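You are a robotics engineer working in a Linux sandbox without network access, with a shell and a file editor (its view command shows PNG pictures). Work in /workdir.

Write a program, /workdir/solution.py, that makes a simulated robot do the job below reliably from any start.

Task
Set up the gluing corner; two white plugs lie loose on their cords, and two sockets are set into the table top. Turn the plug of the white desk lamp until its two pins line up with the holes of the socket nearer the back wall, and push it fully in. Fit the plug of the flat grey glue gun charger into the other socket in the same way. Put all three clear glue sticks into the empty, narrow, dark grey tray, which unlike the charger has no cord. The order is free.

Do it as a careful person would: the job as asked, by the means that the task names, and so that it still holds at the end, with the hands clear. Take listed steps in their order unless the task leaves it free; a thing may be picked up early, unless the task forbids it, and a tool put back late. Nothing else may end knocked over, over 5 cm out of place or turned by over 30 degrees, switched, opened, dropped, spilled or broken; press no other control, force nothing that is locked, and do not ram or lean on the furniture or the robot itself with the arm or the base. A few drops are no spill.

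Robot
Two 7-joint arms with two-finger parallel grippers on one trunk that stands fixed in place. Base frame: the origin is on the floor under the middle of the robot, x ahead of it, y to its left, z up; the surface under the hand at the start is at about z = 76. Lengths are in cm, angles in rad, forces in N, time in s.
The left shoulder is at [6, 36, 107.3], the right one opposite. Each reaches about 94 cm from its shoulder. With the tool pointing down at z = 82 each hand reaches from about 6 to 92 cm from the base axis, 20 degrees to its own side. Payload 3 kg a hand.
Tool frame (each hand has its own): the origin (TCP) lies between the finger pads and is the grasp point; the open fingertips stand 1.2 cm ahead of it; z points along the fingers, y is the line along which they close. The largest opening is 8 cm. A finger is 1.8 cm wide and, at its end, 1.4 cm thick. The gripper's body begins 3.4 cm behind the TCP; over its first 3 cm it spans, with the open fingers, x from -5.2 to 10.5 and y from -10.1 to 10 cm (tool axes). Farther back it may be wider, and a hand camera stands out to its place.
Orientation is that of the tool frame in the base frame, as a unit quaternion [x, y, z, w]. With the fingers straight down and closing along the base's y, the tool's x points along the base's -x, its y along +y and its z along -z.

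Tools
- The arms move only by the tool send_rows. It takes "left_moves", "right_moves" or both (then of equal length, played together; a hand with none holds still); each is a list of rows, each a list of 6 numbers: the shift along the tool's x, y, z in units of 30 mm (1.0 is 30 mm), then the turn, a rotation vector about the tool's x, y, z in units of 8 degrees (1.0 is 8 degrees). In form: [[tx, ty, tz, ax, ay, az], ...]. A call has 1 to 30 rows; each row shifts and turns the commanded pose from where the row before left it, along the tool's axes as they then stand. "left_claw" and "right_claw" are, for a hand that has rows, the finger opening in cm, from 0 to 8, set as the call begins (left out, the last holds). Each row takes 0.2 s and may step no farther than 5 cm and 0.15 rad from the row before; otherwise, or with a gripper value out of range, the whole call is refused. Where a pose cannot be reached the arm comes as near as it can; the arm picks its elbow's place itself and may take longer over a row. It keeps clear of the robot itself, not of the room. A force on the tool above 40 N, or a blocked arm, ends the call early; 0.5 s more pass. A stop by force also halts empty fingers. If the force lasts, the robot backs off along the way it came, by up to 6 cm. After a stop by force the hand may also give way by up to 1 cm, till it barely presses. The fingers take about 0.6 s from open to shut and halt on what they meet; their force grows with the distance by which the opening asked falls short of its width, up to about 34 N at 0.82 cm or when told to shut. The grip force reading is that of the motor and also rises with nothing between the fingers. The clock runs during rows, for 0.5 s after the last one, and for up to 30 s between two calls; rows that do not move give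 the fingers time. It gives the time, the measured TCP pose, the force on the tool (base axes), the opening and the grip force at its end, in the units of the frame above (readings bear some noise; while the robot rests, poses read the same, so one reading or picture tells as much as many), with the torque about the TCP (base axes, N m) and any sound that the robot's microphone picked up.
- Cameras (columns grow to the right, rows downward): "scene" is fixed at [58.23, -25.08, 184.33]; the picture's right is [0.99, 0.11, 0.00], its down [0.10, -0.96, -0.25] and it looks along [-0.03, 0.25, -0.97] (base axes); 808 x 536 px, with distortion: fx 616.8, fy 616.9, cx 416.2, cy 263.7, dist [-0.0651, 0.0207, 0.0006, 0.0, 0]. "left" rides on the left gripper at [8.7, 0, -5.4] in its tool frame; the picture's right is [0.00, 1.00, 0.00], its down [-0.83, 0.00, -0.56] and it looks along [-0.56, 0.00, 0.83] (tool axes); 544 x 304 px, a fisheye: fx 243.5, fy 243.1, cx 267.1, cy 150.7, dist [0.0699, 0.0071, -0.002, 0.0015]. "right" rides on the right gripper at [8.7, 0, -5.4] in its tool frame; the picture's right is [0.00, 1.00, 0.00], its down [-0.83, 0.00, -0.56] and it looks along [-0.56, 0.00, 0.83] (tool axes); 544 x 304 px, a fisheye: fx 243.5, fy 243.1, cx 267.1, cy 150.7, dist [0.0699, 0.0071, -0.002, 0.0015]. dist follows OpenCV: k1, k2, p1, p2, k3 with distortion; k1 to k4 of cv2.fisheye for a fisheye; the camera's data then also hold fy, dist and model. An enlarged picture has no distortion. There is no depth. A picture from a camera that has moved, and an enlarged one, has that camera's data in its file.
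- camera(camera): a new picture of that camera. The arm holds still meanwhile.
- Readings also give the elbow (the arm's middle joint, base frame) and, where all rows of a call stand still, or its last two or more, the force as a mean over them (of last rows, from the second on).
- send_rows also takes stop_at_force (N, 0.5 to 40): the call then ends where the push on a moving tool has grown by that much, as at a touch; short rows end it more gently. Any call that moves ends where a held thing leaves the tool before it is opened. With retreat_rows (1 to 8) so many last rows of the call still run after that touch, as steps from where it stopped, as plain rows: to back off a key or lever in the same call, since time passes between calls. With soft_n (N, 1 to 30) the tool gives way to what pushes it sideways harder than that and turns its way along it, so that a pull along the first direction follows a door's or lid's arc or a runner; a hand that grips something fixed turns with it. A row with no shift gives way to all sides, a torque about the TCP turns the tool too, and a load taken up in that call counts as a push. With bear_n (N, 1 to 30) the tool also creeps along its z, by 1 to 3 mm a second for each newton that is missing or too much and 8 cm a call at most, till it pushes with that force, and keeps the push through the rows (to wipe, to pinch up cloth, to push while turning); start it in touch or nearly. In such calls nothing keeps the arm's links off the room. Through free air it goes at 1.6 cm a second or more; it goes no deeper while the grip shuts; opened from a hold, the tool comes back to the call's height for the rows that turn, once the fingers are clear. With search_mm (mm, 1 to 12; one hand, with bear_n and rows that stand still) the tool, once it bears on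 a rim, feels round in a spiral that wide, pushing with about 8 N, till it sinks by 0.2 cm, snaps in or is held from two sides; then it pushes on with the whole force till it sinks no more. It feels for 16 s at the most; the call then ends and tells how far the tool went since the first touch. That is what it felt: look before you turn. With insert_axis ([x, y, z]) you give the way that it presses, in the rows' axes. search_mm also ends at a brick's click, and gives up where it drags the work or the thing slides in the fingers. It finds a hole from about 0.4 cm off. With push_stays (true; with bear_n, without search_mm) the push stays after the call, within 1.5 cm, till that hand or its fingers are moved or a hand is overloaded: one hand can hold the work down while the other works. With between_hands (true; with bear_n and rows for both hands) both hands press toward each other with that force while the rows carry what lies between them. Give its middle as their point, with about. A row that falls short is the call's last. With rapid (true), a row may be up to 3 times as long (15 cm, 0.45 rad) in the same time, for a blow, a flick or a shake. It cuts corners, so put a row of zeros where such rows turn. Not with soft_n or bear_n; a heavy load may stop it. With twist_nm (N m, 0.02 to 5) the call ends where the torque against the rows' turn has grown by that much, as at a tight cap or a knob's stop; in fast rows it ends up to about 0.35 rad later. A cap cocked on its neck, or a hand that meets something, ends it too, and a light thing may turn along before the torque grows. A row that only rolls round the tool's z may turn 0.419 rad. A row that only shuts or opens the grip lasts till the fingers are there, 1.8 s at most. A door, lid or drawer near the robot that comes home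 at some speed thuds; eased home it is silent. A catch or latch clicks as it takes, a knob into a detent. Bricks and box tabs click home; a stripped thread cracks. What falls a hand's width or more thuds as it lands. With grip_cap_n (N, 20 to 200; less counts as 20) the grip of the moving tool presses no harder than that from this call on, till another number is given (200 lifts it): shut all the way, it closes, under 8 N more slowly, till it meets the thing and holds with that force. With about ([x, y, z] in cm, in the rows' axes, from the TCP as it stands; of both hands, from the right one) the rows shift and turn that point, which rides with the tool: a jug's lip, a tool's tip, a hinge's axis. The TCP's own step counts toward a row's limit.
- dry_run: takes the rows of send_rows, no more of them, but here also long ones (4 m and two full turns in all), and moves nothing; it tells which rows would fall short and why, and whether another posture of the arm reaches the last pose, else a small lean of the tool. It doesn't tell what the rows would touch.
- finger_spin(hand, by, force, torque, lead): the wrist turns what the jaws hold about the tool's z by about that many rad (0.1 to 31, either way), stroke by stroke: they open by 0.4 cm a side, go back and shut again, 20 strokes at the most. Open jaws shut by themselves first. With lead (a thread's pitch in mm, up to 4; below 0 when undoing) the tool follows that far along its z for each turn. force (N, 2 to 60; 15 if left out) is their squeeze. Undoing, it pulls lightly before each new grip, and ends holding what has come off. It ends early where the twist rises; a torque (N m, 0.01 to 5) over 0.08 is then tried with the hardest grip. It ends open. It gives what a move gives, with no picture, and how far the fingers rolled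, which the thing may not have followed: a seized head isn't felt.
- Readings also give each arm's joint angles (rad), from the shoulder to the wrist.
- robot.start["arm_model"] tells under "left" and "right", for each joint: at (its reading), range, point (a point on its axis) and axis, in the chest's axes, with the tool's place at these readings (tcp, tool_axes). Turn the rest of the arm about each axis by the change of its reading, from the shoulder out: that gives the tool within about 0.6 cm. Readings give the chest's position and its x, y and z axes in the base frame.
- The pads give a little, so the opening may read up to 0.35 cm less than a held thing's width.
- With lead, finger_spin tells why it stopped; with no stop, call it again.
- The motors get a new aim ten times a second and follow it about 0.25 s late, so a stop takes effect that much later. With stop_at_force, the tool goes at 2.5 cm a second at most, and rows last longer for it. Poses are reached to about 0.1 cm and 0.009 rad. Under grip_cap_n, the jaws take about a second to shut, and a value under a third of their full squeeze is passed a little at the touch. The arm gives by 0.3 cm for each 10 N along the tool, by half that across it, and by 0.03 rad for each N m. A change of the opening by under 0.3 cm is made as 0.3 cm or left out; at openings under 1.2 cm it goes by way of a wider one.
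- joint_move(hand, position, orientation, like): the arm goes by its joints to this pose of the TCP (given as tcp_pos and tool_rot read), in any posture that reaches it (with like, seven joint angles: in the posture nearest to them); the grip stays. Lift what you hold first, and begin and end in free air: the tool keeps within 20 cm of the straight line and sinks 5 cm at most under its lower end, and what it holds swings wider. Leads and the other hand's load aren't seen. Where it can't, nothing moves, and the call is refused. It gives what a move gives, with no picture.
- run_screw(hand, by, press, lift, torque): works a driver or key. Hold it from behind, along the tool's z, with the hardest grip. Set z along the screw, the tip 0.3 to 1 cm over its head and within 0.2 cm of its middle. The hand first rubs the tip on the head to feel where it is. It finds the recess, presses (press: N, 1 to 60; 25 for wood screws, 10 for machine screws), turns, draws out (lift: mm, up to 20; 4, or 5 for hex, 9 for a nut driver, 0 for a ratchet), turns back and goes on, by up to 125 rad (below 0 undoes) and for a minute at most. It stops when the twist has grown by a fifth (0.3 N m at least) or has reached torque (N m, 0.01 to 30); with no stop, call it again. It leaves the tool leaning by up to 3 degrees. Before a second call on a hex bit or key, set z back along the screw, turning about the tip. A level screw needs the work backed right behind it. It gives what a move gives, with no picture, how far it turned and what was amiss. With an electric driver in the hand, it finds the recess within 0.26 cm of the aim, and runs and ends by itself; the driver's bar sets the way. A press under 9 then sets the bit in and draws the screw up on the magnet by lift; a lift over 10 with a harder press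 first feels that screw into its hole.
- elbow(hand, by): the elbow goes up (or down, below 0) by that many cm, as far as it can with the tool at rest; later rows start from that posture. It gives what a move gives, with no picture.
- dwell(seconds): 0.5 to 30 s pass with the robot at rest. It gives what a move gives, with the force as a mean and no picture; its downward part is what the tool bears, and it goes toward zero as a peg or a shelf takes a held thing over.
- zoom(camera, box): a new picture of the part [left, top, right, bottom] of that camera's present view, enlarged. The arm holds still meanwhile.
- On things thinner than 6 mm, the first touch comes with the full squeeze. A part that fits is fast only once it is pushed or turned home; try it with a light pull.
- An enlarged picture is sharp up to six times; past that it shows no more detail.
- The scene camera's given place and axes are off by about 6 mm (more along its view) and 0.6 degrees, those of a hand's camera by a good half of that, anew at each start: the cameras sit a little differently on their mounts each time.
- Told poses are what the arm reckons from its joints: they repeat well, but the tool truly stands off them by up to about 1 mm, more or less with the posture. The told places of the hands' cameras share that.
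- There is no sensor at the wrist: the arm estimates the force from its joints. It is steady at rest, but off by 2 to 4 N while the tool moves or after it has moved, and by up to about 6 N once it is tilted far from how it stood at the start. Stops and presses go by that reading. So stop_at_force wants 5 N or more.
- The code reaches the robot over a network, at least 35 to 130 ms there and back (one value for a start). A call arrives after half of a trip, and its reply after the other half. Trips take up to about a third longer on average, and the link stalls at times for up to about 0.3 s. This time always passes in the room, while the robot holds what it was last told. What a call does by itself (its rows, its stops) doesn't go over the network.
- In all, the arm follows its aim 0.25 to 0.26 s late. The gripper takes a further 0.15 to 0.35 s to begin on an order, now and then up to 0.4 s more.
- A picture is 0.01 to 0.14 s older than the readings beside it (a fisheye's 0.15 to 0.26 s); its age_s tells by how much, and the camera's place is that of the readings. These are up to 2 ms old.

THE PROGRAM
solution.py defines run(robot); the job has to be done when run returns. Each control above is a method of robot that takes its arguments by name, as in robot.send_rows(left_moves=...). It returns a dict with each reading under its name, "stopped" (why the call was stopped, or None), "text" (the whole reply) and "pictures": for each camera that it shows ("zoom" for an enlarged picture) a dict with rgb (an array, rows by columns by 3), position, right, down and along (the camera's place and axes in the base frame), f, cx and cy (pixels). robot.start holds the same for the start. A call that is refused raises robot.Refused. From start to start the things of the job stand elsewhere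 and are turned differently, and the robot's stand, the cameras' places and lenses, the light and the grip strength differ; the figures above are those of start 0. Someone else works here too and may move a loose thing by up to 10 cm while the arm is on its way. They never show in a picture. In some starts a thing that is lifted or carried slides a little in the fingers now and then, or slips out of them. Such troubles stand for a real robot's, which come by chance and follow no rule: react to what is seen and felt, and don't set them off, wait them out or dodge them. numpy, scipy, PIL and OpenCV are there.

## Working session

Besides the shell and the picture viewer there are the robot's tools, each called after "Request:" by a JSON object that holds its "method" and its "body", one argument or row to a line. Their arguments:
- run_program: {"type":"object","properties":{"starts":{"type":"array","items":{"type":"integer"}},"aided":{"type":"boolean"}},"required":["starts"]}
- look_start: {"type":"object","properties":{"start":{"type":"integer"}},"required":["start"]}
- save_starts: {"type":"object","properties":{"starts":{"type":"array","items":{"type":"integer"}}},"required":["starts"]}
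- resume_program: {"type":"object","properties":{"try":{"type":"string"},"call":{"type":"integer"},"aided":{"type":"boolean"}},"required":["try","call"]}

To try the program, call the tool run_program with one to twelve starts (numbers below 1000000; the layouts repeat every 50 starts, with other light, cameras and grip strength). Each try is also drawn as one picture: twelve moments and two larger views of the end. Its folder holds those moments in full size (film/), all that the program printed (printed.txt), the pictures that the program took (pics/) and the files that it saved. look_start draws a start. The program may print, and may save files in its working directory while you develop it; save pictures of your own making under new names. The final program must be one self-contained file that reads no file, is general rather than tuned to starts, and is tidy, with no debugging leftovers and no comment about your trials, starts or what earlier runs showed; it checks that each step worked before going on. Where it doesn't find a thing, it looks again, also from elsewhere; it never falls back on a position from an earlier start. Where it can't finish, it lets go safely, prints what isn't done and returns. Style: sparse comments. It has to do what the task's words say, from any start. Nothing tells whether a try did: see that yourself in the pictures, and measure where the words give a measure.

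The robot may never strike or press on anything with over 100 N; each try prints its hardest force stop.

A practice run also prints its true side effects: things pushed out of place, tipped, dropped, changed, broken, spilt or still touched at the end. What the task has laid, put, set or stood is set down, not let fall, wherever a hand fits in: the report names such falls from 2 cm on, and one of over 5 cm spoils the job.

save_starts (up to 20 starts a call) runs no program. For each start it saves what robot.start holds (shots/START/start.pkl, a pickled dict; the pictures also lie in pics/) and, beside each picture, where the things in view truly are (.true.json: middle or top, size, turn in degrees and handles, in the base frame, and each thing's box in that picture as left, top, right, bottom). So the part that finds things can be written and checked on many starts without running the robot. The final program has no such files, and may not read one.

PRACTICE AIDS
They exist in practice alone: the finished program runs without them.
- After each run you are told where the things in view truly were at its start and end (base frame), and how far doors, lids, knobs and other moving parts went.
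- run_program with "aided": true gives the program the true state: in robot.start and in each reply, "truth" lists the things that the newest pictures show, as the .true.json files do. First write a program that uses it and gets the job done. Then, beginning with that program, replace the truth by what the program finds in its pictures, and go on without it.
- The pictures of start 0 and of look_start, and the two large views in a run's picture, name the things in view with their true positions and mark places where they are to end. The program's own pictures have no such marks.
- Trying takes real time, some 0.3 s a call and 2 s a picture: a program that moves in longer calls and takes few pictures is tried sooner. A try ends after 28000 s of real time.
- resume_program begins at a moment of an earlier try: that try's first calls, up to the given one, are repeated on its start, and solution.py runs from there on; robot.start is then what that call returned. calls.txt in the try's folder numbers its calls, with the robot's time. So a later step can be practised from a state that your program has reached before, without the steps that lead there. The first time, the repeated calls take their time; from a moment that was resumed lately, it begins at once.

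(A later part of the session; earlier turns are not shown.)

View /workdir/dev/a.png

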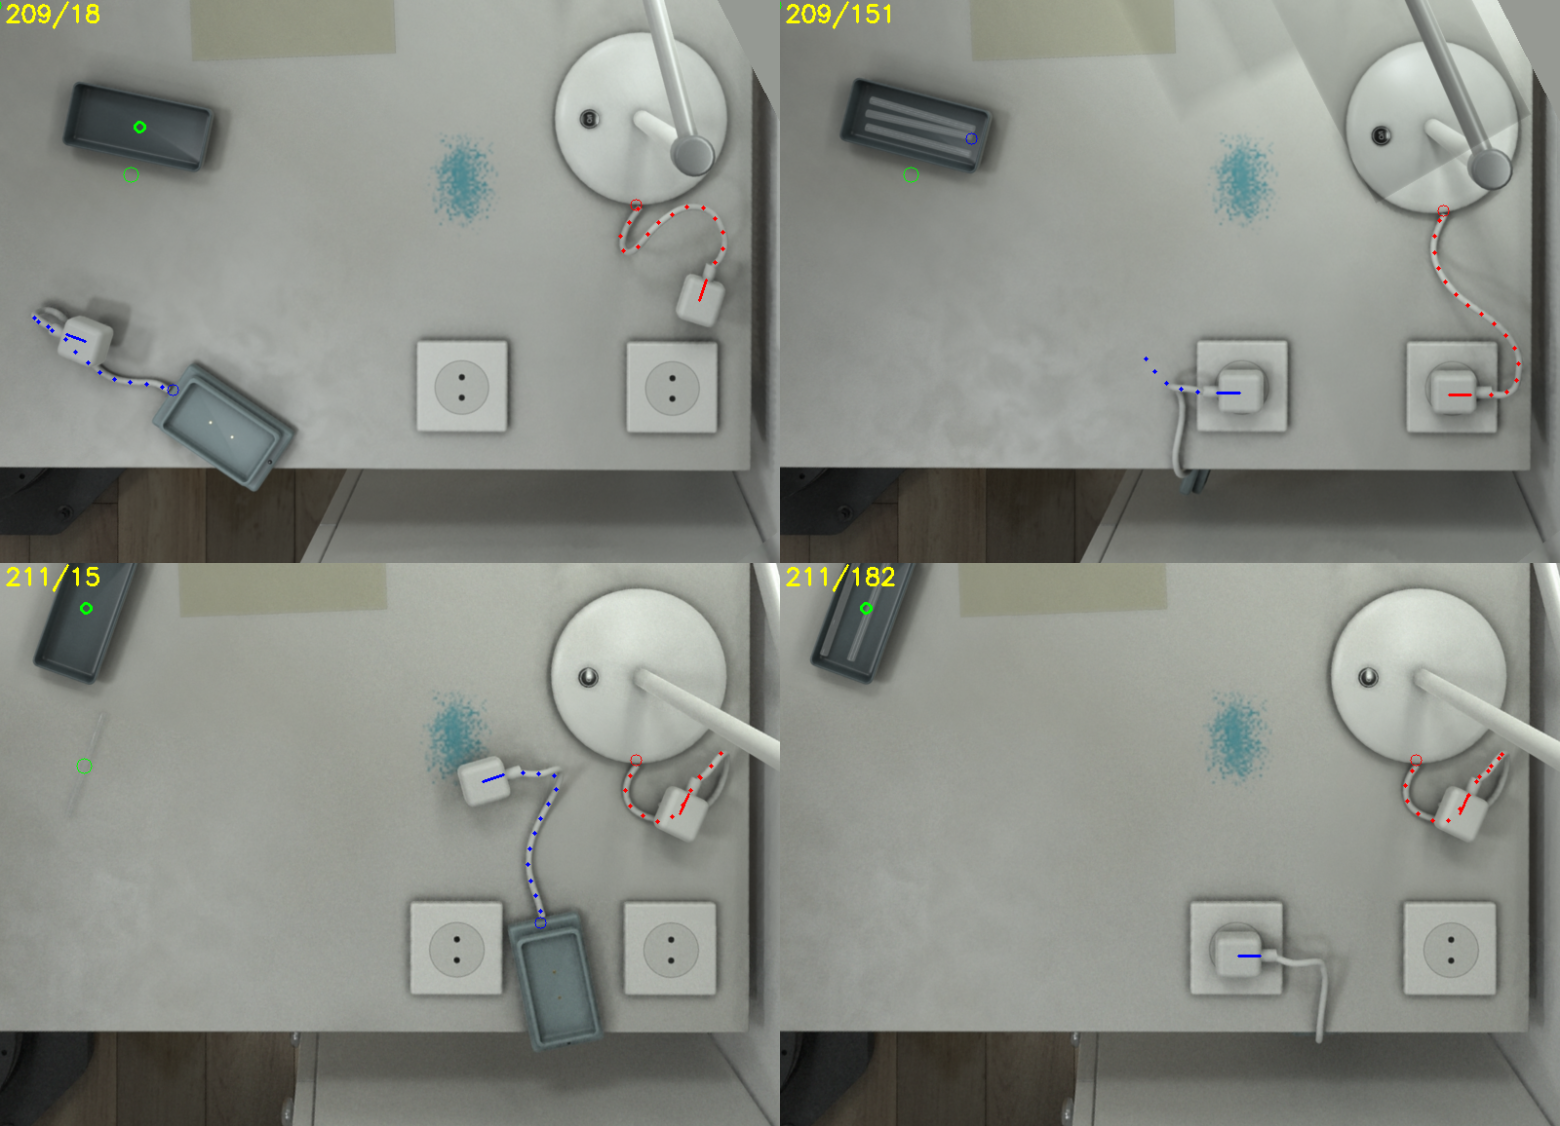

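```bash
cd /workdir && wc -l src/*.py && cat src/a_geom.py src/b_kin.py src/c_cam.py
```

```text
    88 src/a_geom.py
    89 src/b_kin.py
   118 src/c_cam.py
   157 src/d_fit.py
   393 src/e_find.py
    64 src/f_cord.py
   211 src/g_robot.py
   282 src/h_plan.py
   199 src/i_scene.py
   529 src/j_job.py
  2130 total
"""Gluing corner: plug in the lamp and the charger, and put the glue sticks into their tray."""

import collections
import copy
import functools
import itertools
import re

import cv2
import numpy as np
from scipy import ndimage, optimize
from scipy.spatial import cKDTree
from scipy.spatial.transform import Rotation

UP = np.array([0.0, 0.0, 1.0])
DOWN_TOOL = np.diag([1.0, -1.0, -1.0])
TABLE_Z = 76.0


# ---------------------------------------------------------------- geometry

def unit(a):
    a = np.asarray(a, float)
    return a / np.maximum(np.linalg.norm(a, axis=-1, keepdims=True), 1e-12)


def norm(a):
    return np.linalg.norm(a, axis=-1)


def dot(a, b):
    return (a * b).sum(-1)


def wrap(angle, period=2 * np.pi):
    return (angle + period / 2) % period - period / 2


def heading(angle):
    return np.stack([np.cos(angle), np.sin(angle), 0 * angle], -1)


def bearing(v):
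    return np.arctan2(v[..., 1], v[..., 0])


def rot(v):
    v = np.asarray(v, float)
    return Rotation.from_rotvec(v.reshape(-1, 3)).as_matrix().reshape(v.shape + (3,))


def rotvec(R):
    return Rotation.from_matrix(R.reshape(-1, 3, 3)).as_rotvec().reshape(R.shape[:-1])


def turned(R, v):
    return (R @ np.asarray(v, float)[..., None])[..., 0]


def inv(R):
    return np.swapaxes(R, -1, -2)


def yawed(angle):
    return rot(np.multiply.outer(angle, UP))


def tool_frame(azimuth, pitch=0.0):
    """Tool x points along azimuth; the fingers lean that way by pitch."""
    return yawed(azimuth) @ rot(np.multiply.outer(pitch, [0, -1.0, 0])) @ DOWN_TOOL


def swing_twist(R):
    """Splits a tool frame into its lean (a level rotation vector) and its azimuth."""
    z = R[..., 2]
    swing = unit(np.cross(-UP, z)) * np.arccos(np.clip(-z[..., 2], -1, 1))[..., None]
    return swing, bearing((rot(-swing) @ R)[..., 0])


def from_swing_twist(swing, azimuth):
    return rot(swing) @ yawed(azimuth) @ DOWN_TOOL


def box_distance(points, half):
    d = np.abs(points) - half
    return norm(np.maximum(d, 0)) + np.minimum(d.max(-1), 0)


# ---------------------------------------------------------------- arm model

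class Chain:
    """Kinematics of one arm, for whole batches of postures."""

    def __init__(self, model, chest):
        self.zero = np.array(model["at"])
        self.low, self.high = np.array(model["range"]).T
        self.points = np.array(model["point"]) + chest
        self.axes = unit(model["axis"])
        self.tcp = np.array(model["tcp"]) + chest
        self.frame = Rotation.from_matrix(np.array(model["tool_axes"]).T).as_matrix()
        self.shoulder = self.points[1]
        cross = np.cross(self.axes[:, None], np.eye(3)).transpose(0, 2, 1)
        self.cross, self.cross2 = cross, cross @ cross

    def forward(self, q):
        R, t = np.tile(np.eye(3), (len(q), 1, 1)), np.zeros((len(q), 3))
        sin, cos = np.sin(q - self.zero), np.cos(q - self.zero)
        points, axes = [], []
        for i in range(7):
            points.append(R @ self.points[i] + t)
            axes.append(R @ self.axes[i])
            R = R @ (np.eye(3) + sin[:, i, None, None] * self.cross[i]
                     + (1 - cos[:, i, None, None]) * self.cross2[i])
            t = points[-1] - R @ self.points[i]
        return R @ self.tcp + t, R @ self.frame, np.stack(points, 1), np.stack(axes, 1)

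    def track(self, q, p, R, rounds=3):
        """Least-change joint steps toward a pose, as the arm itself takes them."""
        low, high = self.low + 0.03, self.high - 0.03
        low[3] = 0.47
        for k in range(rounds + 1):
            now_p, now_R, points, axes = self.forward(q)
            slip = np.cross(now_R, R, axis=1).sum(2) / 2
            error = np.concatenate([(p - now_p) / 100, slip], 1)
            if k == rounds:
                return q, np.maximum(norm(p - now_p), 20 * norm(slip))
            J = inv(np.concatenate([np.cross(axes, now_p[:, None] - points) / 100, axes], 2))
            for _ in range(2):
                solved = np.linalg.solve(J @ inv(J) + 2e-5 * np.eye(6), error[..., None])
                step = (inv(J) @ solved)[..., 0]
                free = ((q > low) | (step > 0)) & ((q < high) | (step < 0))
                if free.all():
                    break
                J = J * free[:, None]
            step *= np.minimum(1, 0.25 / (np.abs(step).max(1, keepdims=True) + 1e-9))
            q = np.clip(q + step, low, high)

    def overturn(self, wrist):
        """How far these angles of the last joint lie beyond its range."""
        return np.maximum(self.low[6] - wrist, wrist - self.high[6])

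    def spare_reach(self, p, R):
        """How much farther the arm could stretch with the tool at this pose."""
        z = R[..., 2]
        d = self.shoulder - p + 20.7 * z
        along = dot(d, z)
        return 71.95 - np.hypot(along, norm(d - along[..., None] * z) - 8.8)

    def links(self, q):
        """Spheres (centres, radii) that cover the arm from the shoulder to the flange."""
        p, R, points, axes = self.forward(q)
        shoulder, upper, elbow, wrist = (points[:, i] for i in (1, 2, 3, 5))
        fore = axes[:, 4] * np.sign(dot(axes[:, 4], wrist - elbow))[:, None]
        side, z = axes[:, 5], R[..., 2]
        balls = [(shoulder + f * (upper - shoulder), 6.5) for f in (0.3, 0.55, 0.8)]
        balls += [(elbow + s * axes[:, 3], 6.2) for s in (-5, 0, 5)]
        balls += [(wrist - s * fore, 5.8) for s in (32, 27, 22)]
        balls += [(wrist - s * fore + 8 * side, r) for s, r in ((19, 3.6), (14, 3.4), (9, 3.8), (4, 4.4))]
        balls += [(wrist + s * side, 5.0) for s in (0, 4, 7.5)]
        balls += [(p - s * z, 4.7) for s in (13, 16.5, 20.7, 24.5)]
        return np.stack([c for c, _ in balls], 1), np.array([r for _, r in balls])


def hand_spheres(gap):
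    """Spheres (centres in the tool frame, radii) that cover the hand, its camera and fingers."""
    balls = [(x, y, z, 1.2) for y in (-9, -6.8, -4.5, -2.2, 0, 2.2, 4.5, 6.8, 9)
             for z, w in ((-4.7, 0.8), (-7.2, 1.0), (-9.5, 1.6)) for x in (-w, w)]
    balls += [(x, y, z, 0.6) for x in (-4.7, -3.2) for y in (-1.4, 0, 1.4) for z in (-5.0, -6.4, -7.8)]
    balls += [(9.1, 0, -6.7, 2.2), (6.3, 0, -8.3, 1.0), (-4.6, 4.6, -12.6, 2.8), (-4.6, -4.6, -12.6, 1.0)]
    body = len(balls)
    for s in (-1, 1):
        balls += [(x, s * (gap / 2 + y), z, 0.4) for x in (-0.5, 0.5) for y in (0.4, 1.0) for z in (0.8, 0)]
        balls += [(0, s * (gap / 2 + y), z, r) for y, z, r in ((1.2, -1.2, 0.95), (1.8, -2.5, 1.05))]
    balls = np.array(balls)
    return balls[:, :3], balls[:, 3], body


# ---------------------------------------------------------------- pictures

class View:
    """One picture with its camera."""

    def __init__(self, data):
        self.rgb = data.get("rgb")
        self.position = np.array(data["position"], float)
        axes = np.array([data["right"], data["down"], data["along"]], float)
        self.axes = Rotation.from_matrix(axes).as_matrix()
        self.focal = np.array([data["f"], data.get("fy", data["f"])])
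        self.centre = np.array([data["cx"], data["cy"]])
        self.model, self.dist = data.get("model"), data.get("dist")
        self.size = np.array(self.rgb.shape[1::-1])
        self.cache = {}

    def corrected(self, shift, turn):
        """Applies a mounting error, given in the camera's own axes."""
        view = copy.copy(self)
        view.position, view.axes = self.position + shift @ self.axes, rot(-turn) @ self.axes
        return view

    def project(self, points):
        x, y, z = np.moveaxis((np.asarray(points, float) - self.position) @ self.axes.T, -1, 0)
        k = self.dist
        if self.model == "fisheye":
            r = np.maximum(np.hypot(x, y), 1e-9)
            t = np.arctan2(r, z)
            scale = t * (1 + k[0] * t ** 2 + k[1] * t ** 4 + k[2] * t ** 6 + k[3] * t ** 8) / r
            a, b = x * scale, y * scale
        else:
            z = np.maximum(z, 1e-3)
            a, b = x / z, y / z
            if self.model == "radial":
                r2 = np.minimum(a * a + b * b, 2.5)
                gain = 1 + k[0] * r2 + k[1] * r2 ** 2 + k[4] * r2 ** 3
                a, b = (a * gain + 2 * k[2] * a * b + k[3] * (r2 + 2 * a * a),
                        b * gain + k[2] * (r2 + 2 * b * b) + 2 * k[3] * a * b)
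        return np.stack([a, b], -1) * self.focal + self.centre

    def shows(self, points, border=2):
        px = self.project(points)
        return ((px > border) & (px < self.size - 1 - border)).all(-1)

    def pixel(self, point):
        """Width of a pixel, in cm, at that point."""
        return abs(dot(np.asarray(point) - self.position, self.axes[2])) / self.focal[0]

    def at_height(self, points, z):
        """Where the sight lines through these points meet the height z."""
        ray = np.asarray(points, float) - self.position
        return self.position + ray * ((z - self.position[2]) / ray[..., 2])[..., None]

    def log_grey(self, blur):
        blur = round(max(blur, 0.7), 1)
        if blur not in self.cache:
            grey = cv2.GaussianBlur(self.rgb.astype(np.float32).mean(2), (0, 0), blur)
            self.cache[blur] = np.log(grey + 6)
        return self.cache[blur]


def sample(image, px):
    flat = np.asarray(px, np.float32).reshape(-1, 2)
    padded = np.resize(flat, (len(flat) // 256 + 1, 256, 2))
    values = cv2.remap(image.astype(np.float32, copy=False), padded, None, cv2.INTER_LINEAR,
                       borderMode=cv2.BORDER_REPLICATE)
    return values.reshape(-1, *image.shape[2:])[:len(flat)].reshape(np.shape(px)[:-1] + image.shape[2:])


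class TopView:
    """Pictures redrawn as seen from straight above, on the level plane through origin."""

    def __init__(self, views, origin, angle, x_range, y_range, step):
        self.origin, self.step, self.angle = np.asarray(origin, float), step, angle
        self.axes = yawed(angle).T[:2]
        self.corner = np.array([x_range[0], y_range[0]])
        self.eye = views[0].position
        xs, ys = np.arange(*x_range, step), np.arange(*y_range, step)
        points = self.origin + xs[None, :, None] * self.axes[0] + ys[:, None, None] * self.axes[1]
        total = np.zeros(points.shape, np.float32)
        weight = np.zeros(points.shape[:2], np.float32)
        for view in views:
            px = view.project(points).astype(np.float32)
            inset = np.minimum(px, view.size - 1 - px).min(-1)
            if inset.max() <= 1:
                continue
            pixel = view.pixel(points[inset > 1].mean(0))
            rgb = view.rgb.astype(np.float32)
            if step > 1.3 * pixel:
                rgb = cv2.GaussianBlur(rgb, (0, 0), 0.45 * step / pixel)
            part = cv2.remap(rgb, px[..., 0], px[..., 1], cv2.INTER_LINEAR)
            share = (np.clip((inset - 1) / 25, 0, 1) / pixel ** 4).astype(np.float32)
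            total += part * share[..., None]
            weight += share
        self.seen = weight > 0
        self.rgb = total / np.maximum(weight, 1e-9)[..., None]
        self.rgb[~self.seen] = np.median(self.rgb[self.seen], axis=0) if self.seen.any() else 1
        self.grey = np.log(self.rgb.mean(2) + 6)
        self.blue = np.log((self.rgb[..., 1:].mean(2) + 6) / (self.rgb[..., 0] + 6))

    def world(self, px):
        return self.origin + (np.asarray(px, float) * self.step + self.corner) @ self.axes

    def pixels(self, points):
        """Where points show in this view, their height above its plane allowed for."""
        ray = np.asarray(points, float) - self.eye
        on_plane = self.eye + ray * ((self.origin[2] - self.eye[2]) / ray[..., 2])[..., None]
        return ((on_plane - self.origin) @ self.axes.T - self.corner) / self.step

    def blurred(self, cm, image=None):
        return cv2.GaussianBlur(self.grey if image is None else image, (0, 0), cm / self.step)

    def grid(self):
        rows, columns = np.indices(self.grey.shape)
        return self.world(np.stack([columns, rows], -1))
```

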